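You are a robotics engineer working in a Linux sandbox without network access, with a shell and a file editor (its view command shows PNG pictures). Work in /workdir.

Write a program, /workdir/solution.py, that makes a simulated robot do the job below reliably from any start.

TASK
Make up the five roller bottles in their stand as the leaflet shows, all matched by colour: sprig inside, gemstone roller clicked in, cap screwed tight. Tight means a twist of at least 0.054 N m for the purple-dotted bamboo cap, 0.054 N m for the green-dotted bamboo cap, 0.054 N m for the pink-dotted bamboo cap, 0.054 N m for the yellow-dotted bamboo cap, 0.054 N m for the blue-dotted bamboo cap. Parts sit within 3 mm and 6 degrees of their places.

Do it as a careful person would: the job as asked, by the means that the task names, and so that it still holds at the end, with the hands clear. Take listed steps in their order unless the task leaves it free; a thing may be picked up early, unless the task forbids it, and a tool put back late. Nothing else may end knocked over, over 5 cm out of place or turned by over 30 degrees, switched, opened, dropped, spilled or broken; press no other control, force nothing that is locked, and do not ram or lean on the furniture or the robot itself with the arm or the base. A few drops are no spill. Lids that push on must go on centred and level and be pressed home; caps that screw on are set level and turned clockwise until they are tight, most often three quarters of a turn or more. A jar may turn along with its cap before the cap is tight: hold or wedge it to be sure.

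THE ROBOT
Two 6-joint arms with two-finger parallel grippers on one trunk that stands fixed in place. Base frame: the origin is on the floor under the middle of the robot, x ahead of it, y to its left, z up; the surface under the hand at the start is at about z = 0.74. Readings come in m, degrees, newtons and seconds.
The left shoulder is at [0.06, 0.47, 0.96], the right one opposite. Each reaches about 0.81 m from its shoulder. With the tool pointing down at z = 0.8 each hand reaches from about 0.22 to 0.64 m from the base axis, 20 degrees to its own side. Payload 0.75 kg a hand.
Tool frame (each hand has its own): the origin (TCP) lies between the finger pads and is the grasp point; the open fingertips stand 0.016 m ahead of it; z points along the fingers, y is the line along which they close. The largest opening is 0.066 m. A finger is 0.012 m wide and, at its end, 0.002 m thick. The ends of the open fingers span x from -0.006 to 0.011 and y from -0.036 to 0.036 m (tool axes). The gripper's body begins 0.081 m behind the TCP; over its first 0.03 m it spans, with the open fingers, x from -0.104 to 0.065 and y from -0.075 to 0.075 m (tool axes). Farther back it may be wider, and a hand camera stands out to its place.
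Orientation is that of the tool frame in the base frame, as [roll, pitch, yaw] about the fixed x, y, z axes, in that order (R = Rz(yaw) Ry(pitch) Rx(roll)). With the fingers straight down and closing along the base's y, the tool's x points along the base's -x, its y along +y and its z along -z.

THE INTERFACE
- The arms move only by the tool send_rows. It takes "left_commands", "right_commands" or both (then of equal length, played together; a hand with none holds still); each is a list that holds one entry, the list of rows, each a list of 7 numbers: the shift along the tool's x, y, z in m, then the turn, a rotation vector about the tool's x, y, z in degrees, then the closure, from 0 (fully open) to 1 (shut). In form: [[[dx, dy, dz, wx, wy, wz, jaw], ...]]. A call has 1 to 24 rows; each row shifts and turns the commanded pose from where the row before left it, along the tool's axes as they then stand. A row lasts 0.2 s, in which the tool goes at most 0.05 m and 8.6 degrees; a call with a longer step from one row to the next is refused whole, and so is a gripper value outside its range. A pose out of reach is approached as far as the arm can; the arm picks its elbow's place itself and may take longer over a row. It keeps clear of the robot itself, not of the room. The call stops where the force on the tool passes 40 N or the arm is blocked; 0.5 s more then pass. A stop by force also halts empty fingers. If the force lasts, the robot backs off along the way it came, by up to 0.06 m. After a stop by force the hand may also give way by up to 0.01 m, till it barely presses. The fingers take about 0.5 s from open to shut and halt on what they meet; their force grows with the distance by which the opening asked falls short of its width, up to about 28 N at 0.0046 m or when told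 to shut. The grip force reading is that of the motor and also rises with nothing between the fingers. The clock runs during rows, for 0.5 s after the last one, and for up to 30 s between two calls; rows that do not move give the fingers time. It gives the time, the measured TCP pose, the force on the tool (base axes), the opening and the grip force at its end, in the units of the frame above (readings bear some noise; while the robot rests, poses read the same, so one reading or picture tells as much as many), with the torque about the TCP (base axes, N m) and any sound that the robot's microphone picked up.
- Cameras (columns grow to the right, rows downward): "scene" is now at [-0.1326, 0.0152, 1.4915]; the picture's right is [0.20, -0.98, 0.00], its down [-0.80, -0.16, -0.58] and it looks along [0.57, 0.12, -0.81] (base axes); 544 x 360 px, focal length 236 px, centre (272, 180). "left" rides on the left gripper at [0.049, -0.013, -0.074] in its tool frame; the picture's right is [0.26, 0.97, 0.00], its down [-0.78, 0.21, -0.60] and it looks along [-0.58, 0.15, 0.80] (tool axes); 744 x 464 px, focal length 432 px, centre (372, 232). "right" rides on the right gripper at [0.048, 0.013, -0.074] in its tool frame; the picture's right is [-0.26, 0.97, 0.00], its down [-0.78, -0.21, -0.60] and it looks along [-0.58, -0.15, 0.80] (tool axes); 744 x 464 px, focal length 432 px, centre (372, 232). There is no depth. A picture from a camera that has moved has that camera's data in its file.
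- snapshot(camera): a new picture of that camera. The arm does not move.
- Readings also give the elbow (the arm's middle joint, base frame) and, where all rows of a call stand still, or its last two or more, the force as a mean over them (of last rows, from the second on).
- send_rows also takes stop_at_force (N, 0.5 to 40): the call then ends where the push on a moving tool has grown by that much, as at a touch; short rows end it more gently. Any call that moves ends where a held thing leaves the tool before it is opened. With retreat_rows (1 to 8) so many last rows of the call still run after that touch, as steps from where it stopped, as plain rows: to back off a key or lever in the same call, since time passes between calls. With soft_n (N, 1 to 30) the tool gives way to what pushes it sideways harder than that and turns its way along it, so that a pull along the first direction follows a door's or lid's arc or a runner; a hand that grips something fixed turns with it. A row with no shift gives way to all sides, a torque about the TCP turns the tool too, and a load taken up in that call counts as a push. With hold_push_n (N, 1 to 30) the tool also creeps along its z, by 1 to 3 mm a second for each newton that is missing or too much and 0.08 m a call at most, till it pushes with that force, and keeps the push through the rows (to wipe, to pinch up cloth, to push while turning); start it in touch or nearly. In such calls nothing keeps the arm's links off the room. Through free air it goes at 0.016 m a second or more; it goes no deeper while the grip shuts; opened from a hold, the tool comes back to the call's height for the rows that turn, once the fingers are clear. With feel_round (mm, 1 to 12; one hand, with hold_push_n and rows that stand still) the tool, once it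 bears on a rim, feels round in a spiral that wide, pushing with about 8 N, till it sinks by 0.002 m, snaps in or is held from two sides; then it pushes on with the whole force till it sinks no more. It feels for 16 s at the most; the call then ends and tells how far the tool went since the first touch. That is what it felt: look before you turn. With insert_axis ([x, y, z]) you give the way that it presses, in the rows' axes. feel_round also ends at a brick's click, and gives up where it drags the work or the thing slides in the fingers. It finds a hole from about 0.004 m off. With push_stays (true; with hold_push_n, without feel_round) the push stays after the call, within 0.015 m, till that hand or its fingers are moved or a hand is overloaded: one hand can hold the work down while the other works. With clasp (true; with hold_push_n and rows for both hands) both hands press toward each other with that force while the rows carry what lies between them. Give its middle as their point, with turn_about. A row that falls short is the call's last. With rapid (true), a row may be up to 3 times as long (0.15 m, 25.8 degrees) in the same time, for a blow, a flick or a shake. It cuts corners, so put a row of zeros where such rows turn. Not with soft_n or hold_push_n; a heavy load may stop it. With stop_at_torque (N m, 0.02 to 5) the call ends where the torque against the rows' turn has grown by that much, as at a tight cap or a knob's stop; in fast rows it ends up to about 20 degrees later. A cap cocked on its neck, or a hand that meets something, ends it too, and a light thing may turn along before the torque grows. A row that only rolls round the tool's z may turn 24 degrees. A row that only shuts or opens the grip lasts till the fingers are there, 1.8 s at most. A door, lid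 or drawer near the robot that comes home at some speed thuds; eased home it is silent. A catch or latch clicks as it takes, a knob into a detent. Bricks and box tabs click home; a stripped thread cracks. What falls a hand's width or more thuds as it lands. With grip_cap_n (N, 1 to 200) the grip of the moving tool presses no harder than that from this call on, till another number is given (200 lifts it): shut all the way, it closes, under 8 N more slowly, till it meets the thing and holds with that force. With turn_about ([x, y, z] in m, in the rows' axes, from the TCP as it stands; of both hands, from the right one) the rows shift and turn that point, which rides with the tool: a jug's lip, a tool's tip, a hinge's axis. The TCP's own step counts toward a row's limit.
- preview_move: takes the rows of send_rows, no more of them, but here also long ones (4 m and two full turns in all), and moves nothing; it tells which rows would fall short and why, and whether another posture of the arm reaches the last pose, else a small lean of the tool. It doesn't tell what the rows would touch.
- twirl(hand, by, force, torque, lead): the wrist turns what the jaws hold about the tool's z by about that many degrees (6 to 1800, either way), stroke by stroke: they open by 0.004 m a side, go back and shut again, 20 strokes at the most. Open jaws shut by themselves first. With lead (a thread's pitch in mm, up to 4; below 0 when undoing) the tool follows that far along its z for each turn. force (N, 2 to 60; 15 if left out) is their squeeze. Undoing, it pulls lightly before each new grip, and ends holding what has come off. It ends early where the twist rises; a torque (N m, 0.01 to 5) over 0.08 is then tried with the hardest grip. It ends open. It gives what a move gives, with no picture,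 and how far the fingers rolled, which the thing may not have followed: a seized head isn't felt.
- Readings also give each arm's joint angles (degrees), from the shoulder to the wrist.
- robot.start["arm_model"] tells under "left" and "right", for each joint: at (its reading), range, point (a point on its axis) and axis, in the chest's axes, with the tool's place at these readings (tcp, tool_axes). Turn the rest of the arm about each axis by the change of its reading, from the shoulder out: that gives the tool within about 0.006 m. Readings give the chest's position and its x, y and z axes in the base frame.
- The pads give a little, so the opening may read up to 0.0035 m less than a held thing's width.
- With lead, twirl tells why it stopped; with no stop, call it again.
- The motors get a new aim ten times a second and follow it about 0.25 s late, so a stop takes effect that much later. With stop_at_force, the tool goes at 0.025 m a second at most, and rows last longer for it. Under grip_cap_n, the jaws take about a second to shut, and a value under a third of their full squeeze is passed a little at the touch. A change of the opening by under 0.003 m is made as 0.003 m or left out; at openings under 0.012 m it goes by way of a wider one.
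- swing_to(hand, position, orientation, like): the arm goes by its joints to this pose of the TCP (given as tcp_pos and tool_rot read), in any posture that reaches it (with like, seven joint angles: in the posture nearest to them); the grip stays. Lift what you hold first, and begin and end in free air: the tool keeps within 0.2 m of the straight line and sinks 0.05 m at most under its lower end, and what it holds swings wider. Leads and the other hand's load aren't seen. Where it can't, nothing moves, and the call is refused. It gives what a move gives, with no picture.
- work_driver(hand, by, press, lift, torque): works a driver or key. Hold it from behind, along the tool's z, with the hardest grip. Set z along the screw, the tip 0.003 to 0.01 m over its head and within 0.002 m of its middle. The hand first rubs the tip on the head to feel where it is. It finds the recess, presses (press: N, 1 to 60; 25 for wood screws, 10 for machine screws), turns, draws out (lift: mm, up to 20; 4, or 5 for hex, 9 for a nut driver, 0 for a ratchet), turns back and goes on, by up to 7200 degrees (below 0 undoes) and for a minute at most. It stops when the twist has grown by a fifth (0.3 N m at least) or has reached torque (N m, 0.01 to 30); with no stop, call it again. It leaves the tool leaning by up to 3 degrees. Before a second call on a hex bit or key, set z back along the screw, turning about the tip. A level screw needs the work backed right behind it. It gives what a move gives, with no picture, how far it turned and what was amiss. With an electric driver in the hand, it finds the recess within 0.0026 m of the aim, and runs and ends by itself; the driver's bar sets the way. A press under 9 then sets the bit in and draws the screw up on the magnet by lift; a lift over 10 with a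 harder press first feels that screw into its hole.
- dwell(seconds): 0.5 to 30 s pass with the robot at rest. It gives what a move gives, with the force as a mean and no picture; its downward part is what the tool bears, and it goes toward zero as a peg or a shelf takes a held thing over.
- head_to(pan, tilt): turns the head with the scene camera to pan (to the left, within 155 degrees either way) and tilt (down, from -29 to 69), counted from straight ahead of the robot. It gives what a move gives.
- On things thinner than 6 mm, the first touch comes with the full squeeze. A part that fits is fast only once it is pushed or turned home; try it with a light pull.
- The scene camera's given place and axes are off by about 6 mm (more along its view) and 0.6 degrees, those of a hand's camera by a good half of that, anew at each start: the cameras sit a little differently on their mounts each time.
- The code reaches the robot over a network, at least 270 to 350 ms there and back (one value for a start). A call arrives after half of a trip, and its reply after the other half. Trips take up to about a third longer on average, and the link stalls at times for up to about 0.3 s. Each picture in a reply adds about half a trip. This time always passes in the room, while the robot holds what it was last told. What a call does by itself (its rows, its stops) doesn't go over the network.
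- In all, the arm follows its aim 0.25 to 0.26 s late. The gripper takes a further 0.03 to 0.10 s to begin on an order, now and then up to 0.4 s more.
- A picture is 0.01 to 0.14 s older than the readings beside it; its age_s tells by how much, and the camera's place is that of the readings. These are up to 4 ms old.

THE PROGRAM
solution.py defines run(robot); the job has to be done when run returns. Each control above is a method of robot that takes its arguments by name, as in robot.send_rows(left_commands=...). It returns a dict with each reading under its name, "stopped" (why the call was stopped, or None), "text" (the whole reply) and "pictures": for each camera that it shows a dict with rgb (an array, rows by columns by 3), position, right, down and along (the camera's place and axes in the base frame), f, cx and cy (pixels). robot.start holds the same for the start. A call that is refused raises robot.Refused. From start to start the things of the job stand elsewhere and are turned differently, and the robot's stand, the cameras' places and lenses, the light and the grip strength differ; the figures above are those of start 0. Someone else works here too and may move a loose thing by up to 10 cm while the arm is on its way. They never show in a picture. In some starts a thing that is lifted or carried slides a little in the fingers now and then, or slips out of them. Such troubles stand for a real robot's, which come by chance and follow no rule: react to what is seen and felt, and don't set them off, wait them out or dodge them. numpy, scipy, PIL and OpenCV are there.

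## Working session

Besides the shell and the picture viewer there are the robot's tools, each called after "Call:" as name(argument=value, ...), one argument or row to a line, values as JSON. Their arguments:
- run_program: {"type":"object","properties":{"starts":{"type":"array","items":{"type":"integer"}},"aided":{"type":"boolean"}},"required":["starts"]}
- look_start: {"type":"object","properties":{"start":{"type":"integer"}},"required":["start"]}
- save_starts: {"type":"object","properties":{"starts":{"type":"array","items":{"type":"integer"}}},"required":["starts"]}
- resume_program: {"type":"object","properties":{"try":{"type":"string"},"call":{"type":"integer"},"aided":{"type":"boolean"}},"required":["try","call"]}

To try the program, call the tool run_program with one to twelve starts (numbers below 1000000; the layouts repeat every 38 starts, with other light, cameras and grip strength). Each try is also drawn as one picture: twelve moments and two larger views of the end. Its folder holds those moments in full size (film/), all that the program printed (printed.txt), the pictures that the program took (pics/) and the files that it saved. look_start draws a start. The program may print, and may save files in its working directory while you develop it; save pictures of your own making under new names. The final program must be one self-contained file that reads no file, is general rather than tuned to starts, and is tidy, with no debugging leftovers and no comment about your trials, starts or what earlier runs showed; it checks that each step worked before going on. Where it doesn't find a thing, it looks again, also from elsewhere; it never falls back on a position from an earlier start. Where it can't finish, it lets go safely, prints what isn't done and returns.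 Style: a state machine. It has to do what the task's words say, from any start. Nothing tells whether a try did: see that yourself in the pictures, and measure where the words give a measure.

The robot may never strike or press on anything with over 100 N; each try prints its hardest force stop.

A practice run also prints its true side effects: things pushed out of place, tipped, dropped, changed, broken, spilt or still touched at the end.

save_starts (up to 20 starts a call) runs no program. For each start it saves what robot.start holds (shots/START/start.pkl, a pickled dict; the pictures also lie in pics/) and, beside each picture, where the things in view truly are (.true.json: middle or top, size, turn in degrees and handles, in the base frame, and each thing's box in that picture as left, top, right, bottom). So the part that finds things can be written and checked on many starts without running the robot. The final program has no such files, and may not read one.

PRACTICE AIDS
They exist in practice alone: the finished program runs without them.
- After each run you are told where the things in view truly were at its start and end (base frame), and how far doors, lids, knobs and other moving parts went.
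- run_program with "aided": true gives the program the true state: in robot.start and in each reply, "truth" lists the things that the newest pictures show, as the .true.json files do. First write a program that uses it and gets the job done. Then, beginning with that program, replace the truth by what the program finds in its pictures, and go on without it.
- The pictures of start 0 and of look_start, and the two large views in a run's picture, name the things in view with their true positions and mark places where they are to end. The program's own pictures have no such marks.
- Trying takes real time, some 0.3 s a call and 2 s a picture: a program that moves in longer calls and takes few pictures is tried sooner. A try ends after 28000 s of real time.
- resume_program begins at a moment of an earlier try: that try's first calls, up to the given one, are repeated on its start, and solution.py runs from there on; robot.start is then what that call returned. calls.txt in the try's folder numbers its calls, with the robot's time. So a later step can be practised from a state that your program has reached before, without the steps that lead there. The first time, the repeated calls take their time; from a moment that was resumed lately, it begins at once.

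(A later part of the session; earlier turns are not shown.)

```bash
cd /workdir; cat src/f_plan.py; cat dev.py; ls runs | tail -30
```

```text
# ---------------------------------------------------------------- what stands where, and the room that it leaves

OTHER_KIT = [(np.array([0.04, y, TABLE]), np.array([0.6, 1.0, z])) for y, z in ((0.422, 0.001), (0.44, 0.037), (0.57, 0.32))]
ROBOT_DECK = (np.array([-1.0, -1.0, 0.0]), np.array([0.203, 1.0, 0.84]))
FOOT_LEVEL = {BOTTLE.name: HOLE_FLOOR, SPRIG.name: 0.01, ROLLER.name: 0.086, CAP.name: 0.087}
NECK_TOP = HOLE_FLOOR + BOTTLE.length
BRUSH = 0.0012  # the board and its strips are fixed, so the fingers may come that much nearer to them


def box_gap(points, box):
    out = np.maximum(box[0] - points, points - box[1])
    out[:, 2] = points[:, 2] - box[1][2]
    return np.linalg.norm(np.maximum(out, 0), axis=1) + np.minimum(out.max(1), 0)


class World:
    """Loose parts lie in the board's frame; those made up in the stand are kept in the stand's frame."""

    def __init__(self):
        self.loose, self.made, self.stand, self.leaflet = [], {}, None, None

    def in_stand(self, kind, colour):
        return self.made[kind.name, colour].carried(self.stand)

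    def seat(self, kind, colour):
        """The pose in which a part is let go at its place."""
        if kind is BOTTLE or (BOTTLE.name, colour) not in self.made:
            place = apply(self.stand, [HOLE_X, SLOT_Y[colour], 0])
        else:
            place = self.in_stand(BOTTLE, colour).at(BOTTLE.length)
        return standing(kind, colour, place, NECK_TOP - 0.034 if kind is SPRIG else FOOT_LEVEL[kind.name])

    def room(self, without=(), extra=()):
        things = [thing for thing in self.loose if not any(thing is other for other in without)] + list(extra)
        things += [thing.carried(self.stand) for key, thing in self.made.items() if key[0] != SPRIG.name and key not in without]
        return Room(self, things)


class Room:
    """Distances to all that may not be touched; nothing counts as free under an overhang."""

    def __init__(self, world, things):
        self.world, rods = world, [(0, 0, -1, 0, 0, 1, 0.01, 0.01)]
        for thing in things:
            kind = thing.kind
            spans = {BOTTLE: ((0, 0.076, 0.0116), (0.076, 0.088, 0.0075)), ROLLER: ((0, 0.008, 0.005), (0.008, 0.021, 0.0072))}
            for low, high, radius in spans.get(kind, ((0, kind.length, kind.radius),)):
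                rods.append((*thing.at((low + high) / 2), *thing.axis, (high - low) / 2, radius))
        self.rods = np.array(rods)
        self.to_stand = inverse(world.stand) if world.stand is not None else None

    def gaps(self, points):
        low, high = points.min(0) - 0.07, points.max(0) + 0.07
        rods = self.rods[((self.rods[:, :3] > low) & (self.rods[:, :3] < high))[:, :3].all(1)]
        gaps = [np.full(len(points), 0.05)]
        if len(rods):
            d = points[:, None] - rods[:, :3]
            d[..., 2] = np.maximum(d[..., 2], 0)
            along = (d * rods[:, 3:6]).sum(-1)
            a, r = abs(along) - rods[:, 6], np.sqrt(np.maximum((d * d).sum(-1) - along ** 2, 0)) - rods[:, 7]
            gaps.append((np.hypot(np.maximum(a, 0), np.maximum(r, 0)) + np.minimum(np.maximum(a, r), 0)).min(1))
        boxes = [(SPRIG_STRIP, BRUSH), (ROLLER_STRIP, BRUSH)] + [(box, 0.0) for box in OTHER_KIT]
        gaps += [box_gap(points, box) + spare for box, spare in boxes if (box[0] < high).all() and (box[1] > low).all()]
        if self.to_stand is not None:
            gaps.append(box_gap(apply(self.to_stand, points), STAND_BOX))
        if self.world.leaflet is not None:
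            p = apply(inverse(self.world.leaflet[0]), points)
            gaps.append(np.max([0.34 * p[:, 2] - 0.94 * p[:, 0], abs(p[:, 1]) - self.world.leaflet[1], p[:, 2] - 0.27], 0))
        return np.min(gaps, 0)

    def for_hand(self, arm, T, width):
        """The hand's least distance to things, and to the board or table."""
        points = apply(T, hand_points(width))
        outside = (abs(points[:, :2]) - BOARD[1][:2]).max(1)
        floor = (points[:, 2] - np.where(outside < -BRUSH, 0.0, TABLE) - SKIN).min()
        edge = np.where((outside >= -BRUSH) & (points[:, 2] < 0), outside + BRUSH, 1.0).min()
        deck = box_gap(apply(arm.cal.to_base, points), ROBOT_DECK).min()
        return min((self.gaps(points) - SKIN).min(), edge, deck), floor


# ---------------------------------------------------------------- grasps and plans

class Grasp:
    """A way to hold a part: the tool's pose in the part's frame (origin in its middle, z along its axis).

    `lean` is the angle between the fingers and the way to the part's foot; with `ends` the pads close on its ends.
    A `shallow` grasp uses the very tips, which lets the hand slant sideways over a lying part."""

    BITE = {"bottle": 0.0078, "sprig": 0.0025, "roller": 0.0054, "cap": 0.0078}

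    def __init__(self, kind, lean, roll, height, cost=0.0, ends=False, shallow=False):
        self.kind, self.lean, self.roll, self.cost, self.ends, self.shallow = kind, lean, roll, cost, ends, shallow
        sin, cos = np.sin(np.radians(lean)), abs(np.cos(np.radians(lean)))
        beyond = np.clip((self.BITE[kind.name] - 0.005 * cos) / max(sin, 0.4), 0.003, 0.011)
        self.point = np.array([0.004, 0, 0.016 - (0.003 if shallow or (ends and kind is ROLLER) else beyond)])
        R = tool_axes(0, lean, roll + 90 * ends)
        self.T = pose(R, UP * (height - kind.length / 2) - R @ self.point)
        self.width = kind.length if ends else {SPRIG: 0.006, ROLLER: 0.0136 if height > 0.005 else 0.0105}.get(kind, 2 * kind.radius)

    def on(self, thing, spin):
        """The tool's pose. The fingers head toward `spin` on a standing part and slant sideways by it on a lying one."""
        across = turn(thing.axis, spin) @ -UP if thing.lies else level(spin)
        y = unit(np.cross(thing.axis, across))
        return pose(np.array([np.cross(y, thing.axis), y, thing.axis]).T, thing.centre) @ self.T


def fitting_grasps(kind):
    """The grasps from which a part can be put in its place."""
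    if kind is BOTTLE:
        return [Grasp(kind, lean, roll, height, abs(lean - 25) / 25 + roll / 180 + 0.6 * (height > 0.065))
                for lean in (15, 25, 35, 45, 55) for roll in (0, 180) for height in (0.06, 0.069) if roll == 0 or lean > 30]
    if kind is SPRIG:
        return [Grasp(kind, lean, roll, 0.05, abs(lean - 25) / 25 + roll / 120) for lean in (15, 25, 35, 45, 55, 65) for roll in (0, 180)]
    height = 0.0155 if kind is ROLLER else 0.021
    return [Grasp(kind, lean, 180, height, (lean - 38) / 15) for lean in (38, 43, 48)]


def carrying_grasps(kind):
    """Further grasps, good for taking a part somewhere else."""
    height = {BOTTLE: 0.046, SPRIG: 0.04, ROLLER: 0.0135, CAP: 0.015}[kind]
    grasps = [Grasp(kind, lean, roll, height, abs(lean - 90) / 60) for lean in (45, 60, 75, 90, 105, 120, 135, 143) for roll in (0, 180)]
    if kind in (ROLLER, CAP):
        grasps += [Grasp(kind, 90, roll, kind.length / 2, 1.5 if kind is CAP else 3.0, ends=True) for roll in (0, 180)]
    return grasps


def awkward_grasps(kind):
    """Grasps for a part that lies against something."""
    heights = {BOTTLE: (0.03, 0.046, 0.064), SPRIG: (0.03, 0.04, 0.05), ROLLER: (0.002, 0.0135, 0.009, 0.017), CAP: (0.008, 0.015, 0.022)}[kind]
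    return [Grasp(kind, lean, roll, height, 3 + abs(lean - 90) / 60 + 100 * abs(height - heights[1]), shallow=True)
            for lean in (45, 60, 75, 90, 105, 120, 135) for roll in (0, 180) for height in heights]


GRASPS = {kind.name: (fitting_grasps(kind), carrying_grasps(kind), awkward_grasps(kind)) for kind in (BOTTLE, SPRIG, ROLLER, CAP)}
Hold = collections.namedtuple("Hold", "cost arm grasp spin T q opening")
Plan = collections.namedtuple("Plan", "cost pick put goal final")


def posture(arm, T):
    """The better joint angles for a pose, with a cost for nearness to a stretched arm or a straight wrist."""
    best = (np.inf, None)
    for q in arm.cal.joints(T):
        if (q > LOW + 7).all() and (q < HIGH - 7).all() and 27 < q[2] < 160:
            cost = (max(0, 60 - q[2]) / 15) ** 2 + (max(0, 24 - abs(q[4])) / 10) ** 2 + (q[3] / 130) ** 2 + (max(0, abs(q[5]) - 150) / 20) ** 2
            if cost < best[0]:
                best = (cost, q)
    return best


def backed(T):
    """Where the hand waits before it closes in on a grasp."""
    return moved(T, 0.012 * UP - 0.04 * T[:3, 2])


def spins(arm, thing, grasp):
    if thing.lies:
        return (0, -10, 10, -20, 20, -30, 30, -42, 42) if grasp.ends or grasp.shallow else (0,)
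    return bearing(thing.centre - arm.cal.shoulder) + np.arange(-120, 121, 12)


def reachable(arm, thing, grasp):
    """The ways in which the arm reaches a grasp, whatever may be in the way."""
    if not thing.lies and thing.axis[2] * np.cos(np.radians(grasp.lean)) < 0.35:
        return []
    holds = []
    for spin in spins(arm, thing, grasp):
        T = grasp.on(thing, spin)
        cost, q = posture(arm, T)
        if q is not None:
            holds.append(Hold(cost + (abs(spin) / 25 if thing.lies else 0), arm, grasp, spin, T, q, None))
    return holds


def cleared(hold, room, gaps=(0.005, 0.0028, 0.0016), picking=True):
    """The hold with the opening that leaves most room and with the cost of what is lacking; None if it doesn't fit."""
    best = None
    for gap in gaps:
        opening = hold.grasp.width + 2 * gap
        space, floor = room.for_hand(hold.arm, hold.T, opening)
        if floor < (-0.001 if hold.grasp.kind is SPRIG or hold.grasp.shallow else 0.0006) or space < -0.003:
            continue
        if picking and space > 0.0005:
            space = min(space, *(room.for_hand(hold.arm, blend(hold.T, backed(hold.T), t), opening)[0] for t in (0.4, 1.0)))
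        cost = hold.cost + (max(0, 0.0042 - space) / 0.0015) ** 2 + max(0, 0.0006 - floor) / 0.001 + (gap < 0.0025) * picking * 2
        if space > 0.0005 and (best is None or cost < best.cost):
            best = hold._replace(cost=cost, opening=opening)
        if space > 0.0035:
            break
    return best


def cheapest(holds, check, most=1):
    """The best few holds that pass a check which can only add to their cost."""
    passed = []
    for hold in sorted(holds, key=lambda hold: hold.cost):
        if len(passed) >= most and hold.cost >= passed[most - 1].cost:
            break
        hold = check(hold)
        if hold:
            passed = sorted(passed + [hold], key=lambda hold: hold.cost)
    return passed[:most]


class Planner:
    """Finds how to get a loose part to its place: straight there, or by putting it down where it can be taken better."""

    def __init__(self, world, arms, thing, shunned=()):
        self.world, self.arms, self.thing, self.shunned = world, arms, thing, shunned
        self.fitting, self.carrying, self.awkward = GRASPS[thing.kind.name]
        self.room_now, self.room_without = world.room(), world.room(without=[thing])
        self.fits = {}

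    def fitting_hold(self, arm, grasp):
        """The best hold at the part's place in the stand."""
        if (arm, grasp) not in self.fits:
            seat = self.world.seat(self.thing.kind, self.thing.colour or "pink")
            room = self.world.room(without=[self.thing, (BOTTLE.name, self.thing.colour), (ROLLER.name, self.thing.colour)])
            holds = [hold._replace(cost=1.5 * hold.cost + grasp.cost) for hold in reachable(arm, seat, grasp)
                     if posture(arm, moved(hold.T, 0.045 * UP))[1] is not None]
            self.fits[arm, grasp] = (cheapest(holds, lambda hold: cleared(hold, room, (0.003,), False)) or [None])[0]
        return self.fits[arm, grasp]

    def picks(self, arm, grasp):
        holds = reachable(arm, self.thing, grasp)
        holds = [hold._replace(cost=hold.cost + 3 * sum(abs(hold.q - q).max() < 12 for side, q in self.shunned if side == arm.side)) for hold in holds]
        return cheapest(holds, lambda hold: cleared(hold, self.room_now))

    def direct(self):
        plans = []
        for arm, grasp in itertools.product(self.arms, self.fitting if self.thing.colour else []):
            for pick in self.picks(arm, grasp):
                put = self.fitting_hold(arm, grasp)
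                if put:
                    plans.append(Plan(pick.cost + put.cost, pick, put, self.world.seat(self.thing.kind, self.thing.colour), True))
        return min(plans, key=lambda plan: plan.cost, default=None)

    def all_picks(self):
        holds = []
        for grasps in self.carrying + self.fitting, self.awkward:
            if all(hold.cost > 3 for hold in holds):
                holds += [pick._replace(cost=pick.cost + grasp.cost + 0.8 * (grasp in self.fitting and self.thing.lies))
                          for arm in self.arms for grasp in grasps for pick in self.picks(arm, grasp)]
        return sorted(holds, key=lambda hold: hold.cost)

    def resting(self, place, heading):
        if self.thing.kind is BOTTLE and heading is None:
            return standing(BOTTLE, self.thing.colour, place, 0.0)
        return lying(self.thing.kind, self.thing.colour, place, heading, 0.0)

    def free_places(self):
        places = np.array([(x, y, 0.005) for x in np.arange(-0.11, 0.12, 0.03) for y in np.arange(-0.28, 0.29, 0.035)])
        return places[self.room_without.gaps(places) > self.thing.kind.radius + 0.01]

    def is_free(self, goal):
        points = goal.points()[::4]
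        return self.room_without.gaps(points).min() > 0.008 and (abs(points[:, :2]) < BOARD[1][:2] - 0.012).all()

    def best_put(self, picks, goal, limit):
        """The cheapest of the picks that can also set the part down in the goal pose, as (cost, pick, put)."""
        best = (limit, None, None)
        for pick in picks:
            if pick.cost >= best[0]:
                break
            if np.linalg.norm(goal.centre - pick.arm.cal.shoulder) < 0.8:
                holds = [hold for hold in reachable(pick.arm, goal, pick.grasp) if hold.cost + pick.cost < best[0]]
                for put in cheapest(holds, lambda hold: cleared(hold, self.room_without, (0.004,), False)):
                    best = min(best, (pick.cost + put.cost, pick, put), key=lambda option: option[0])
        return best

    def staged(self, picks):
        """A plan that sets the part down so that the next grasp can take it to its place."""
        upright = self.thing.kind is BOTTLE and not self.thing.lies
        goals = []
        for arm in self.arms:
            fits = sorted(filter(None, (self.fitting_hold(arm, grasp) for grasp in self.fitting)), key=lambda hold: hold.cost)
            fits = fits[:2] if upright else [fit for fit in fits if 35 <= fit.grasp.lean <= 55][:3]
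            for fit, place in itertools.product(fits, self.free_places()):
                toward = bearing(arm.cal.shoulder - place)
                for heading in [None] if upright else toward + np.arange(-75, 76, 25):
                    goal = self.resting(place, heading)
                    T = fit.grasp.on(goal, toward + 180 if upright else 0)
                    cost, q = posture(arm, T)
                    cost += fit.cost + 2 * np.linalg.norm(place - self.thing.centre) + 2 * np.linalg.norm(place - fit.T[:3, 3])
                    if q is not None:
                        goals.append((Hold(cost, arm, fit.grasp, 0, T, q, None), goal))
        best, limit = None, 25.0
        for take, goal in sorted(goals, key=lambda pair: pair[0].cost):
            if take.cost + picks[0].cost >= limit - 0.2:
                break
            take = self.is_free(goal) and cleared(take, self.room_without, (0.007,))
            if take:
                cost, pick, put = self.best_put(picks, goal, limit - take.cost)
                if pick:
                    limit = cost + take.cost
                    best = Plan(limit + 3, pick, put, goal, False)
        return best

    def nearer(self, picks, toward):
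        """A plan that merely sets the part down in the open, near a point."""
        best, limit = None, 25.0
        for place in sorted(self.free_places(), key=lambda place: np.linalg.norm(place - toward)):
            detour = 25 * np.linalg.norm(place - toward) + 60 * max(0, 0.04 - self.room_without.gaps(place[None])[0])
            for heading in [None] if self.thing.kind is BOTTLE and not self.thing.lies else range(0, 360, 30):
                goal = self.resting(place, heading)
                if detour + picks[0].cost < limit and np.linalg.norm(goal.centre - self.thing.centre) > 0.03 and self.is_free(goal):
                    cost, pick, put = self.best_put(picks, goal, limit - detour)
                    if pick:
                        limit = cost + detour
                        best = Plan(limit + 8, pick, put, goal, False)
        return best

    def plan(self):
        direct = self.direct()
        if direct and direct.cost < 4.5:
            return direct
        picks = self.all_picks()[:14]
        if not picks:
            return None
        plans = [plan for plan in (direct, self.staged(picks)) if plan]
        if not plans or min(plan.cost for plan in plans) > 14:
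            between = sum(arm.cal.shoulder for arm in self.arms) / 2
            plans.append(self.nearer(picks, np.array([-0.04, between[1], 0.0])))
        return min(filter(None, plans), key=lambda plan: plan.cost, default=None)
import pickle,cv2,numpy as np,glob,json,sys,os,time
for _f in ('a_kin','b_board','c_arm','d_shape','e_see','f_plan','g_move'):
    if os.path.exists(f'/workdir/src/{_f}.py'): exec(compile(open(f'/workdir/src/{_f}.py').read(),_f,'exec'))
from mont import mont
np.set_printoptions(precision=2,suppress=True,linewidth=200)
def mk(d):
    p=Picture.__new__(Picture);p.__dict__.update(d);return p
def pics_of(path):
    s=pickle.load(open(path,'rb'));return s,[mk(d) for d in s['pics']]
def survey(n):
    d=sorted(os.path.dirname(f) for f in glob.glob(f'/workdir/runs/*_start{n}/survey.pkl'))[-1];s,ps=pics_of(d+'/survey.pkl')
    fs=[f for f in sorted(glob.glob(d+'/pics/*.png')) if '000_' not in f and 'scene' not in f]
    for p,f in zip(ps,fs): assert p.side in f;p.rgb=cv2.imread(f)[:,:,::-1].copy()
    o=np.array([*s['origin'],0.749]);s['true']={k:(np.array(t['centre'])-o,t['yaw'],t['tilt'],t['size']) for k,t in s['truth'].items()}
    return s,ps
def top(p,z=0.0,px=0.001,lo=(-0.22,-0.5),hi=(0.28,0.5)):
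    a,b=np.meshgrid(np.arange(hi[0],lo[0],-px),np.arange(hi[1],lo[1],-px),indexing='ij');uv=p.project(np.stack([a,b,0*a+z],-1))
    return sample(p.rgb,uv),p.within(uv)
def ortho(p,c,half=0.03,px=0.0002):
    a,b=np.meshgrid(np.arange(half,-half,-px),np.arange(half,-half,-px),indexing='ij')
    im=sample(p.rgb,p.project(np.stack([c[0]+a,c[1]+b,0*a+c[2]],-1)))[:,:,::-1].copy()
    n=im.shape[0]//2;cv2.drawMarker(im,(n,n),(0,0,255),cv2.MARKER_CROSS,8,1);return im
NAMES=dict(purple=('lavender','amethyst','purple'),green=('rosemary','jade','green'),pink=('heather','rose q','pink'),yellow=('goldenrod','citrine','yellow'),blue=('cornflower','lapis','blue-d'))
def true_things(s):
    out=[]
    for k,(c,yaw,tilt,size) in s['true'].items():
        col=[c_ for c_ in NAMES if k.startswith(NAMES[c_])]
        if not col: continue
        kind=BOTTLE if 'bottle' in k else SPRIG if 'sprig' in k else CAP if 'cap' in k else ROLLER
        t=Thing(kind,col[0],c,rot_z(yaw-90)@rot_y(tilt)@UP);t.yaw=yaw;t.tilt=tilt;out.append(t)
    return out
def prep(ps):
    for p in ps: p.hidden=hidden_by_fingers(p)
    return ps
def overlay(p,t,size=150,reach=0.006):
    pa=Patch(p,t,reach,0.0002,0.0014);im=pa.rgb[:,:,::-1].copy();c=pa.draw(t,t.points())
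    for k in range(c.shape[2]):
        cs,_=cv2.findContours((c[...,k]>0.5).astype(np.uint8),cv2.RETR_LIST,cv2.CHAIN_APPROX_NONE)
        for q in cs:
            for u,v in q[::4,0]: im[v,u]=[(0,0,255),(0,255,0),(255,255,0)][k]
    return cv2.resize(im,None,fx=size/max(im.shape),fy=size/max(im.shape),interpolation=cv2.INTER_AREA) if size else im
010_start1
011_start1
012_start1
013_start1
014_start1
015_start1
016_start1
017_start1
018_start1
019_start1
020_start1
021_start1
022_start1
023_start1
024_start0
024_start1
024_start10
024_start11
024_start2
024_start3
024_start4
024_start5
024_start6
024_start7
024_start8
024_start9
025_start1
026_start1
027_start1
027_start5
```

```bash
cd /workdir; grep -v "seen\|TEXT" runs/027_start1/log.txt | head -150 | cut -c1-190
```

```text
0 CALIBRATE None t=0
 board [394.0 -34.0 749.0] 0.70
4 SURVEY None t=2
65 LOCATE blue bottle t=85
69 PLAN blue bottle t=94
  plan ('1.0', 'l45/0+53 q3=76 q5=77', 'open 33.0', 'l45/0-57 q3=64 q5=22', '[45.1 -91.7 50.0]', True)
69 PICK blue bottle t=95
78   grip w 22.1 f 17.2 miss [0.7 0.6 -0.8]
79 INSERT blue bottle t=105
83   held m 0.64 foot moved [-0.1 2.3 0.3] turn 2.3  err [1.0 2.0 0.4] tilt 0 prior  err [0.1 1.3 0.2] tilt 0
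  stand now [0.0 0.0 0.0] 0
94   lowered [0.0 0.0] z 28.1 [2.0 -4.4] [-0.6  1.2  5.2]
99   lowered [1.1 0.0] z 28.0 [5.0 -2.7] [ 0.5 -0.7  7.2]
109   lowered [0.6 1.0] z 30.7 [1.5 -0.5] [-2.8  3.9  0.7]
120   lowered [-0.5 1.0] z 29.4 [0.6 -1.7] [ 0.9 -0.9  0.5]
132   lowered [-1.1 0.0] z 28.0 [1.4 -2.9] [-3.9  6.   6.1]
142   lowered [-0.6 -1.0] z 30.2 [1.3 -1.5] [ 0.  -1.7  0.1]
149   lowered [0.6 -1.0] z 28.1 [1.7 -2.4] [-2.8  5.   4.6]
159   lowered [2.2 0.0] z 27.9 [3.2 -1.2] [-0.1 -0.9  1.8]
171   lowered [1.6 1.6] z 28.0 [4.8 -2.0] [0.9 0.4 7. ]
181   lowered [0.0 2.2] z 26.4 [1.0 -0.2] [-1.3  2.6  5.3]
189   lowered [-1.6 1.6] z 26.5 [0.2 -0.2] [-0.1  0.5  4.4]
196   lowered [-2.2 0.0] z 29.3 [-2.5 -1.3] [ 0.  -0.8  0. ]
204   lowered [-1.6 -1.6] z 28.1 [-0.5 -4.2] [-0.7  1.5  4.5]
213   lowered [-0.0 -2.2] z 30.5 [1.0 -3.4] [ 0.8 -1.7  0.5]
222   lowered [1.6 -1.6] z 28.2 [2.4 -4.7] [-1.2  2.5  5.3]
223  TROUBLE it doesn't go in | w 22.1 [42.5 -89.0 94.1] [58.1 50.3 64.4 -2.6 23.3 -3.4]
223 RECOVER blue bottle t=272
223 SET_DOWN blue bottle t=272
227   held m 0.57 foot moved [8.5 11.8 -1.1] turn -6.3  err [5.6 9.4 -0.7] tilt 1 prior  err [-0.1 1.5 0.7] tilt 1
234 LOCATE blue bottle t=290
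240 PLAN blue bottle t=295
  plan ('1.0', 'l45/0+64 q3=65 q5=87', 'open 33.0', 'l45/0-57 q3=64 q5=22', '[45.1 -91.7 50.0]', True)
240 PICK blue bottle t=296
251   grip w 22.4 f 17.8 miss [-1.1 0.4 -0.4]
252 INSERT blue bottle t=306
256   held m 0.64 foot moved [0.4 0.8 0.3] turn 2.0  err [1.4 -0.3 -0.1] tilt 1 prior  err [0.1 0.2 -0.3] tilt 1
  stand now [0.0 0.0 0.0] 0
266   lowered [0.0 0.0] z 29.0 [1.3 -1.2] [-0.4 -0.7  0.6]
276   lowered [1.1 0.0] z 27.7 [5.3 -1.1] [-0.4  1.7  3.9]
284   lowered [0.6 1.0] z 27.1 [1.9 -0.8] [-1.   0.8  4. ]
294   lowered [-0.5 1.0] z 29.0 [0.9 -0.9] [ 0.8 -1.1  0.7]
305   lowered [-1.1 0.0] z 27.3 [-0.4 -0.9] [0.9 1.7 6.2]
311   lowered [-0.6 -1.0] z 27.5 [1.9 -3.3] [ 0.3 -0.7  5.5]
316   lowered [0.6 -1.0] z 27.3 [1.7 -1.8] [-0.9  1.1  5.1]
328   lowered [2.2 0.0] z 28.1 [3.4 -3.1] [-1.2  0.5  3.5]
332   lowered [1.6 1.6] z 32.1 [4.2 -1.5] [ 0.5 -1.7 -0.1]
339   lowered [0.0 2.2] z 32.7 [2.2 -0.4] [0.3 0.3 0.3]
352   lowered [-1.6 1.6] z 6.2 [-1.7 1.3] [-3.2  4.9  1.2]
356 VERIFY blue bottle t=419
361   stand [38.6 1.7] -0.7 2 ('[38.0 1.0 14.0]', -1.0)
361 LOCATE yellow bottle t=424
365 PLAN yellow bottle t=428
  plan ('0.3', 'l25/0-167 q3=79 q5=80', 'open 33.0', 'l25/0-55 q3=53 q5=51', '[43.0 -44.4 50.0]', True)
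365 PICK yellow bottle t=429
373   grip w 22.4 f 18.2 miss [0.0 1.3 -0.9]
374 INSERT yellow bottle t=439
378   held m 0.56 foot moved [1.4 -1.7 -2.2] turn 0.5  err [2.1 -2.2 -2.0] tilt 1 prior  err [0.5 -0.3 0.1] tilt 1
  stand now [0.0 0.0 0.0] 0
390   lowered [0.0 0.0] z 24.7 [3.3 -2.7] [0.1 0.4 1.3]
396   lowered [1.1 0.0] z 30.2 [2.2 -1.3] [ 1.3 -2.8 -0.1]
403   lowered [0.6 1.0] z 25.6 [4.3 1.4] [ 3.  -3.   5.6]
413   lowered [-0.5 1.0] z 10.8 [0.3 0.4] [ 0.6 -0.6  0.9]
417 VERIFY yellow bottle t=488
421   stand [38.7 1.7] -0.8 3 ('[38.0 1.0 14.0]', -1.0)
421 LOCATE pink bottle t=492
425 PLAN pink bottle t=497
  plan ('0.0', 'l25/0-34 q3=85 q5=35', 'open 33.0', 'l25/0-52 q3=69 q5=43', '[43.7 1.6 50.0]', True)
425 PICK pink bottle t=497
432   grip w 22.4 f 17.7 miss [0.8 -0.7 0.8]
433 INSERT pink bottle t=505
436   held m 0.63 foot moved [1.3 -0.9 -1.1] turn 0.3  err [1.3 -1.5 -1.4] tilt 0 prior  err [-0.2 -0.4 -0.3] tilt 0
  stand now [-0.4 -0.4 0.0] 1
444   lowered [0.0 0.0] z 5.5 [0.8 -0.6] [ 0.  -1.   0.1]
448 VERIFY pink bottle t=525
453   stand [38.3 1.6] -0.8 4 ('[38.0 1.0 14.0]', -1.0)
453 LOCATE green bottle t=529
456 PLAN green bottle t=531
  plan ('0.0', 'l25/0-25 q3=108 q5=24', 'open 33.0', 'l25/0-49 q3=82 q5=37', '[44.0 47.5 50.0]', True)
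456 PICK green bottle t=531
463   grip w 22.4 f 19.4 miss [1.1 0.1 1.0]
464 INSERT green bottle t=540
467   held m 0.55 foot moved [2.2 -2.5 -0.9] turn -1.2  err [2.2 -1.8 -0.6] tilt 1 prior  err [0.6 0.1 0.3] tilt 1
  stand now [-0.1 -0.6 0.0] 2
482   lowered [0.0 0.0] z 6.7 [0.6 -0.2] [ 0.8 -2.2 -0.3]
486 VERIFY green bottle t=570
491   stand [38.4 1.8] -0.8 3 ('[38.0 2.0 14.0]', -1.0)
491 LOCATE purple bottle t=574
494 PLAN purple bottle t=577
  plan ('0.0', 'l25/0-149 q3=105 q5=69', 'open 33.0', 'l25/0-46 q3=92 q5=32', '[44.7 93.7 50.0]', True)
494 PICK purple bottle t=577
510   grip w 22.1 f 18.4 miss [-0.4 -0.3 -0.5]
511 INSERT purple bottle t=591
515   held m 0.70 foot moved [1.1 -0.4 0.1] turn -0.9  err [1.9 0.1 0.5] tilt 0 prior  err [1.3 0.0 0.4] tilt 0
  stand now [-0.1 0.1 0.0] 1
525   lowered [0.0 0.0] z 6.1 [0.7 0.6] [-0.7  1.7  2.1]
529 VERIFY purple bottle t=624
534   stand [38.3 2.2] -0.7 2 ('[38.0 2.0 14.0]', -1.0)
534 LOCATE pink sprig t=627
540 PLAN pink sprig t=633
  plan ('0.0', 'l25/0-167 q3=101 q5=69', 'open 16.0', 'l25/0-52 q3=68 q5=49', '[44.5 1.5 91.0]', True)
540 PICK pink sprig t=633
555   grip w 5.1 f 6.7 miss [0.8 -0.3 -0.1]
556 INSERT pink sprig t=649
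560   held m 0.82 foot moved [-2.3 2.9 2.9] turn 7.8  err [1.4 -0.9 3.0] tilt 0 prior  err [1.1 -0.4 0.4] tilt 0
  bottle now [0.0 0.0 0.0] m 0.00  err [1.5 0.5 -0.0] tilt 0
  stand now [0.0 0.0 0.0] 0
571   lowered [0.0 0.0] z 59.5 [-1.9 -1.1] [-2.6  2.6  0.4]
575 VERIFY pink sprig t=682
578   stand [38.3 2.0] -0.6 4 ('[38.0 2.0 14.0]', -1.0)
578 LOCATE green sprig t=684
584 PLAN green sprig t=690
  plan ('0.0', 'r25/0+68 q3=61 q5=41', 'open 16.0', 'r25/0+54 q3=67 q5=45', '[43.9 48.6 91.0]', True)
584 PICK green sprig t=691
601   grip w 5.4 f 7.2 miss [-0.6 0.1 -0.2]
602 INSERT green sprig t=709
605   held m 0.59 foot moved [-1.5 -1.6 3.5] turn 6.8  err [1.7 2.9 3.2] tilt 2 prior  err [1.1 1.5 -0.1] tilt 2
  bottle now [0.0 0.0 0.0] m 0.00  err [1.9 0.6 -0.0] tilt 0
  stand now [0.0 0.0 0.0] 0
622   lowered [0.0 0.0] z 57.3 [-2.1 -1.6] [-1.8 -2.6  0.1]
626 VERIFY green sprig t=743
629   stand [38.0 2.2] -0.8 5 ('[38.0 2.0 14.0]', -1.0)
629 LOCATE yellow sprig t=746
633 PLAN yellow sprig t=751
  plan ('0.4', 'l35/0-159 q3=108 q5=74', 'open 16.0', 'l35/0-55 q3=67 q5=37', '[43.8 -44.0 91.0]', True)
633 PICK yellow sprig t=752
645   grip w 4.8 f 7.6 miss [-1.1 -1.1 0.4]
646 INSERT yellow sprig t=766
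650   held m 0.64 foot moved [-1.3 1.4 2.3] turn 4.4  err [0.9 -0.1 2.3] tilt 2 prior  err [0.9 0.4 0.1] tilt 2
  bottle now [0.0 0.0 0.0] m 0.00  err [0.8 1.0 -0.0] tilt 0
  stand now [0.0 0.0 0.0] 0
663   lowered [0.0 0.0] z 59.3 [1.4 -0.7] [ 0.2 -0.7  0.8]
667 VERIFY yellow sprig t=793
671   stand [38.3 2.4] -0.6 3 ('[38.0 2.0 14.0]', -1.0)
671 LOCATE purple sprig t=798
678 PLAN purple sprig t=806
  plan ('0.0', 'l25/0-163 q3=108 q5=67', 'open 16.0', 'l25/0-46 q3=91 q5=39', '[44.3 94.9 91.0]', True)
678 PICK purple sprig t=806
696   grip w 5.8 f 6.6 miss [-1.8 -0.4 -0.6]
697 INSERT purple sprig t=825
701   held m 0.73 foot moved [-4.2 4.4 4.5] turn 12.2  err [0.7 -0.5 4.2] tilt 3 prior  err [0.4 -0.1 0.3] tilt 3
  bottle now [0.0 0.0 0.0] m 0.00  err [1.3 0.9 -0.0] tilt 0
  stand now [-0.2 -0.5 0.0] 1
713   lowered [0.0 0.0] z 57.6 [-1.5 1.8] [-2.4  3.   2. ]
717 VERIFY purple sprig t=865
720   stand [37.9 2.1] -0.7 2 ('[38.0 2.0 14.0]', -1.0)
720 LOCATE blue sprig t=868
723 PLAN blue sprig t=870
  plan ('0.5', 'r35/0+69 q3=61 q5=29', 'open 16.0', 'r35/0-50 q3=67 q5=81', '[41.9 -90.9 91.0]', True)
723 PICK blue sprig t=870
```

```bash
cd /workdir; ls runs/027_start1 | head -50; head -c 1500 runs/027_start1/calls.txt; ls runs/027_start1/pics | wc -l; df -h . | tail -1
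```

```text
calls.txt
ck_1001.pkl
ck_1084.pkl
ck_1121.pkl
ck_1127.pkl
ck_1130.pkl
ck_1135.pkl
ck_1203.pkl
ck_1208.pkl
ck_1211.pkl
ck_1216.pkl
ck_1269.pkl
ck_1390.pkl
ck_1460.pkl
ck_1583.pkl
ck_1685.pkl
ck_1797.pkl
ck_1910.pkl
ck_2023.pkl
ck_2133.pkl
ck_2248.pkl
ck_2352.pkl
ck_2390.pkl
ck_2503.pkl
ck_2629.pkl
ck_2774.pkl
ck_2878.pkl
ck_2983.pkl
ck_3090.pkl
ck_3193.pkl
ck_3286.pkl
ck_3395.pkl
ck_3454.pkl
ck_3606.pkl
ck_361.pkl
ck_3745.pkl
ck_3894.pkl
ck_4052.pkl
ck_4178.pkl
ck_421.pkl
ck_4300.pkl
ck_4426.pkl
ck_453.pkl
ck_491.pkl
ck_534.pkl
ck_578.pkl
ck_629.pkl
ck_65.pkl
ck_671.pkl
ck_720.pkl
1 1.7 s swing_to
2 3.6 s swing_to
3 4.9 s head_to
4 5.2 s snapshot
5 6.7 s send_rows
6 9.8 s send_rows
7 10.0 s snapshot
8 12.8 s send_rows
9 13.0 s snapshot
10 14.7 s send_rows
11 15.0 s snapshot
12 18.9 s send_rows
13 19.2 s snapshot
14 22.0 s send_rows
15 22.2 s snapshot
16 28.1 s send_rows
17 30.5 s send_rows
18 30.8 s snapshot
19 36.7 s send_rows
20 38.4 s send_rows
21 38.6 s snapshot
22 42.8 s send_rows
23 43.0 s snapshot
24 48.9 s send_rows
25 54.5 s send_rows
26 56.6 s send_rows
27 56.9 s snapshot
28 61.5 s send_rows
29 61.7 s snapshot
30 65.2 s send_rows
31 65.4 s snapshot
32 71.3 s send_rows
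33 72.3 s send_rows
34 72.5 s snapshot
35 76.0 s send_rows
36 77.2 s send_rows
37 79.8 s send_rows
38 80.1 s snapshot
39 82.8 s send_rows
40 83.1 s snapshot
41 84.8 s send_rows
42 85.1 s snapshot
43 88.8 s send_rows
44 89.1 s snapshot
45 91.8 s send_rows
46 92.1 s snapshot
47 98.0 s send_rows
48 100.1 s send_rows
49 100.4 s snapshot
50 106.2 s send_rows
51 107.4 s send_rows
52 107.7 s snapshot
53 111.7 s send_rows
54 112.0 s snapshot
55 117.8 s send_rows
56 123.4 s send_rows
57 125.1 s send_rows
58 125.4 s snapshot
59 129.6 s send_rows
60 129.9 s snapshot
61 133.5 s send_rows
62 133.8 s snapshot
63 139.8 s send_rows
64 140.9 s send_rows
65 141.2 s snapshot
66 158.1 s send_rows
67 159.2 s send_rows
68 162.3 s send_rows
69 162.6 s snapshot
70 164.7 s send_rows
71 169.8 s send_rows
72 171.0 s send_rows
73 171.3 s snapshot
74 172.9 s send_rows
75 173.9 s send_rows
76 175.8 s send_ro882
/dev/vda        252G  2.8G   79G   4% /
```

```bash
cd /workdir; cat src/x_rig.py | head -120; grep -l feel_round src/*.py; ls runs; ls runs/026_start1 runs/005_start* | head -40
```

```text
import pickle,time
np.set_printoptions(precision=2,suppress=True,linewidth=190)
LOG=open('log.txt','w')
def log(*a): print(*a,file=LOG,flush=True)
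class Rig:
    def __init__(self,robot,state=None):
        self.robot=robot;self.n=0;self.truth={};self.moves=[];self.pics=[]
        self.arms={s:Arm(self,s) for s in('left','right')}
        self.take(robot.start)
    def take(self,r):
        for t in r.get('truth') or []: self.truth[t['name']]=t
    def call(self,name,**k):
        r=getattr(self.robot,name)(**k);self.n+=1;self.take(r);self.last=r
        if 'clock' in r:
            for a in self.arms.values(): a.read(r)
        if r.get('stopped'): log(self.n,'STOP',r['stopped'])
        if name!='snapshot':
            for l in r.get('text','').split('\n'):
                if l.strip() and not l.startswith(('left','right','clock','chest','head pan','truth')) and not r.get('stopped'): log(self.n,'TEXT',l[:300])
        return r
    def park_q(self,side): return np.array([25.,-25,110,0,75,0])
    def park(self,side): self.arms[side].swing(self.park_q(side))
    def view(self,arm,target,heading,tilt,dist,roll=0):
        """tool pose whose camera looks at target"""
        Rc=rot_z(heading)@rot_y(180-tilt)@rot_z(roll)@np.array([[0,-1,0],[1,0,0],[0,0,1.]])
        return pose(Rc,np.asarray(target)-Rc[:,2]*dist)@inverse(arm.cal.mount)
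    def survey(self):
        for s in self.arms: self.park(s)
        self.call('head_to',pan=0,tilt=50)
        self.scene=Picture(self.call('snapshot',camera='scene')['pictures']['scene'])
        self.board,sc=find_board(self.scene);log('board',self.board[:3,3],sc)
        for s,a in self.arms.items(): a.cal=Calibration(s,self.board,a.mount)
        for s,a in self.arms.items():
            m=-MIRROR[s]
            for x,y,head,tilt,dist,roll in [(0.0,0.1,0,25,.33,0),(0.0,0.25,10,20,.33,-20),(0.1,0.3,30,30,.33,0),(0.1,0.12,-20,30,.31,30),(-0.08,0.0,0,15,.3,60),(-0.08,0.15,0,10,.28,-90),(-0.08,0.3,20,10,.3,90),(0.0,0.2,0,-5,.24,150),(-0.03,0.1,-50,40,.26,0),(-0.03,0.2,50,35,.26,-40)]:
                tgt=np.array([x,y*m,0]);az=np.degrees(np.arctan2(*(tgt-a.cal.shoulder)[1::-1]))
                for k in range(8):
                    T=self.view(a,tgt,az+m*head*(1-k/8),tilt+4*k,dist,m*roll)
                    if T[2,3]<0.14: T[2,3]=0.14
                    try: q=a.joints(T,np.array([0,0,90,0,60,0]))
                    except Trouble: continue
                    if q[2]>25 and q[4]>10: break
                else: log('no view');continue
                self.go(a,q);p=a.look();self.pics.append(p)
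                log(self.n,s,'view',q.round(0),T[:3,3],len(a.cal.views),'lag',a.q-a.aim)
            log(s,a.cal.x,a.cal.errors,a.cal.doubt);self.go(a,self.park_q(s))
    def go(self,a,q):
        q0=a.q
        try: a.swing(q)
        except self.robot.Refused as e:
            log('swing refused',q0,q,e);n=int(abs(q-q0).max()/6)+1;lead=a.lead(q,np.sign(q-q0))
            a.send([q0+(q-q0)*i/n+lead for i in range(1,n+1)]);log('  by rows',a.q)
    def true(self,name):
        t=self.truth[name];b=np.array([*self.origin,0.749])
        return np.array(t['centre'])-b,t['yaw'],t['tilt']
    @property
    def origin(self):
        p=self.board[:3,3];return np.round((p[:2]-[0.425,-0.015])/0.05)*0.05+[0.425,-0.015]
    def save(self):
        pickle.dump(dict(n=self.n,truth=self.truth,moves=self.moves,board=self.board,pics=[{k:v for k,v in p.__dict__.items()} for p in self.pics],cal={s:(a.cal.x,a.mount,a.cal.views,a.aim,a.jaw) for s,a in self.arms.items()}),open('state.pkl','wb'))

import io
def dump(obj,path,robot):
    class P(pickle.Pickler):
        def persistent_id(self,o):
            if o is robot: return 'robot'
            if isinstance(o,type) and globals().get(o.__name__) is o and o.__module__==Rig.__module__: return 'class:'+o.__name__
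    with open(path,'wb') as f: P(f).dump(obj)
def load(path,robot):
    class U(pickle.Unpickler):
        def persistent_load(self,i): return robot if i=='robot' else globals()[i[6:]]
    return U(open(path,'rb')).load()
def check(rig):
    pics,rig.pics=rig.pics,[];last,rig.last=rig.last,None
    dump(rig,f'ck_{rig.n}.pkl',rig.robot);rig.pics=pics;rig.last=last;log('checkpoint',rig.n)
def begin(robot,ck=None):
    if ck: return load('/workdir/runs/'+ck,robot)
    rig=Rig(robot);rig.survey();check(rig);return rig
def grasp_pose(point,heading,lean,roll=0,at=(0.003,0,0.006)):
    Rm=tool_axes(heading,lean,roll);return pose(Rm,np.asarray(point)-Rm@np.array(at))
def azimuth(arm,p): return np.degrees(np.arctan2(*(np.asarray(p)-arm.cal.shoulder)[1::-1]))
NEAR=np.array([0,0,90,0,60,0])
def over(rig,a,T,h=0.08):
    X=moved(T,[0,0,max(h,0.17-T[2,3])]);rig.go(a,a.joints(X,NEAR))
def shot(rig,a,tag=''):
    p=a.look(False);p.tag=tag;rig.pics.append(p);cv2.imwrite(f'{rig.n:03d}_{tag}.png',p.rgb[::-1,::-1,::-1]);return p
def watch(rig,a,target,heading,tilt=65,dist=0.14):
    for d in (0,0.03,0.06,0.1):
        T=rig.view(a,np.asarray(target),heading,tilt,dist+d)
        try: rig.go(a,a.joints(moved(T,[0,0,max(0,0.15-T[2,3])]),NEAR));a.line(T);break
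        except (rig.robot.Refused,Trouble) as e: log('watch',e)
    log('watch',T[:3,3],a.q)
def tr(rig,*names):
    for n in names:
        for k in rig.truth:
            if k.startswith(n): c,y,t=rig.true(k);log('  true',k,c*1000,y,t)
def st(a,tag,pt=np.zeros(3)): log(a.rig.n,tag,apply(a.T,pt)*1000,'F',a.force,'w %.1f'%(a.width*1000),a.squeeze)
def away(rig,a):
    a.line(moved(a.T,[0,0,max(0.03,0.17-a.T[2,3])]));rig.go(a,rig.park_q(a.side))

KJ=np.array([1.35,4.6,4.0,0.55,1.45,0.17])
def push_aim(a,q,point,F):
    T=forward(a.side,q);f=np.array([0,0,-F]);return q+a.lead(q,0)+jacobian(a.side,q).T@np.r_[f,np.cross(T[:3,:3]@point,f)]/KJ
def hv(d): return np.array([np.cos(np.radians(d)),np.sin(np.radians(d)),0])
def pick(rig,a,G,jaw,cap=15,tol=0.0006):
    a.grip(jaw);over(rig,a,G);a.line(moved(G,[0,0,0.03]));a.line(moved(G,[0,0,0.005]),0.01)
    a.place(np.zeros(3),G[:3,3],0.0005,tol,12);log('pick miss',(a.T[:3,3]-G[:3,3])*1000,'q',a.q);assert np.linalg.norm(a.T[:3,3]-G[:3,3])<0.004 or 'mk' in os.getcwd()
    a.grip(1,4,grip_cap_n=cap);st(a,'grip')
import os
002_start1
004_start0
005_start0
005_start10
005_start2
005_start33
006_start0
006_start10
006_start33
007_start1
008_start1
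009_start1
010_start1
011_start1
012_start1
013_start1
014_start1
015_start1
016_start1
017_start1
018_start1
019_start1
020_start1
021_start1
022_start1
023_start1
024_start0
024_start1
024_start10
024_start11
024_start2
024_start3
024_start4
024_start5
024_start6
024_start7
024_start8
024_start9
025_start1
026_start1
027_start1
027_start5
runs/005_start0:
calls.txt
film
film.png
pics
printed.txt
solution.py

runs/005_start10:
calls.txt
film
film.png
pics
printed.txt
solution.py

runs/005_start2:
calls.txt
film
film.png
pics
printed.txt
solution.py

runs/005_start33:
calls.txt
film
film.png
pics
printed.txt
solution.py

runs/026_start1:
D.pkl
calls.txt
film
film.png
log.txt
pics
printed.txt
```

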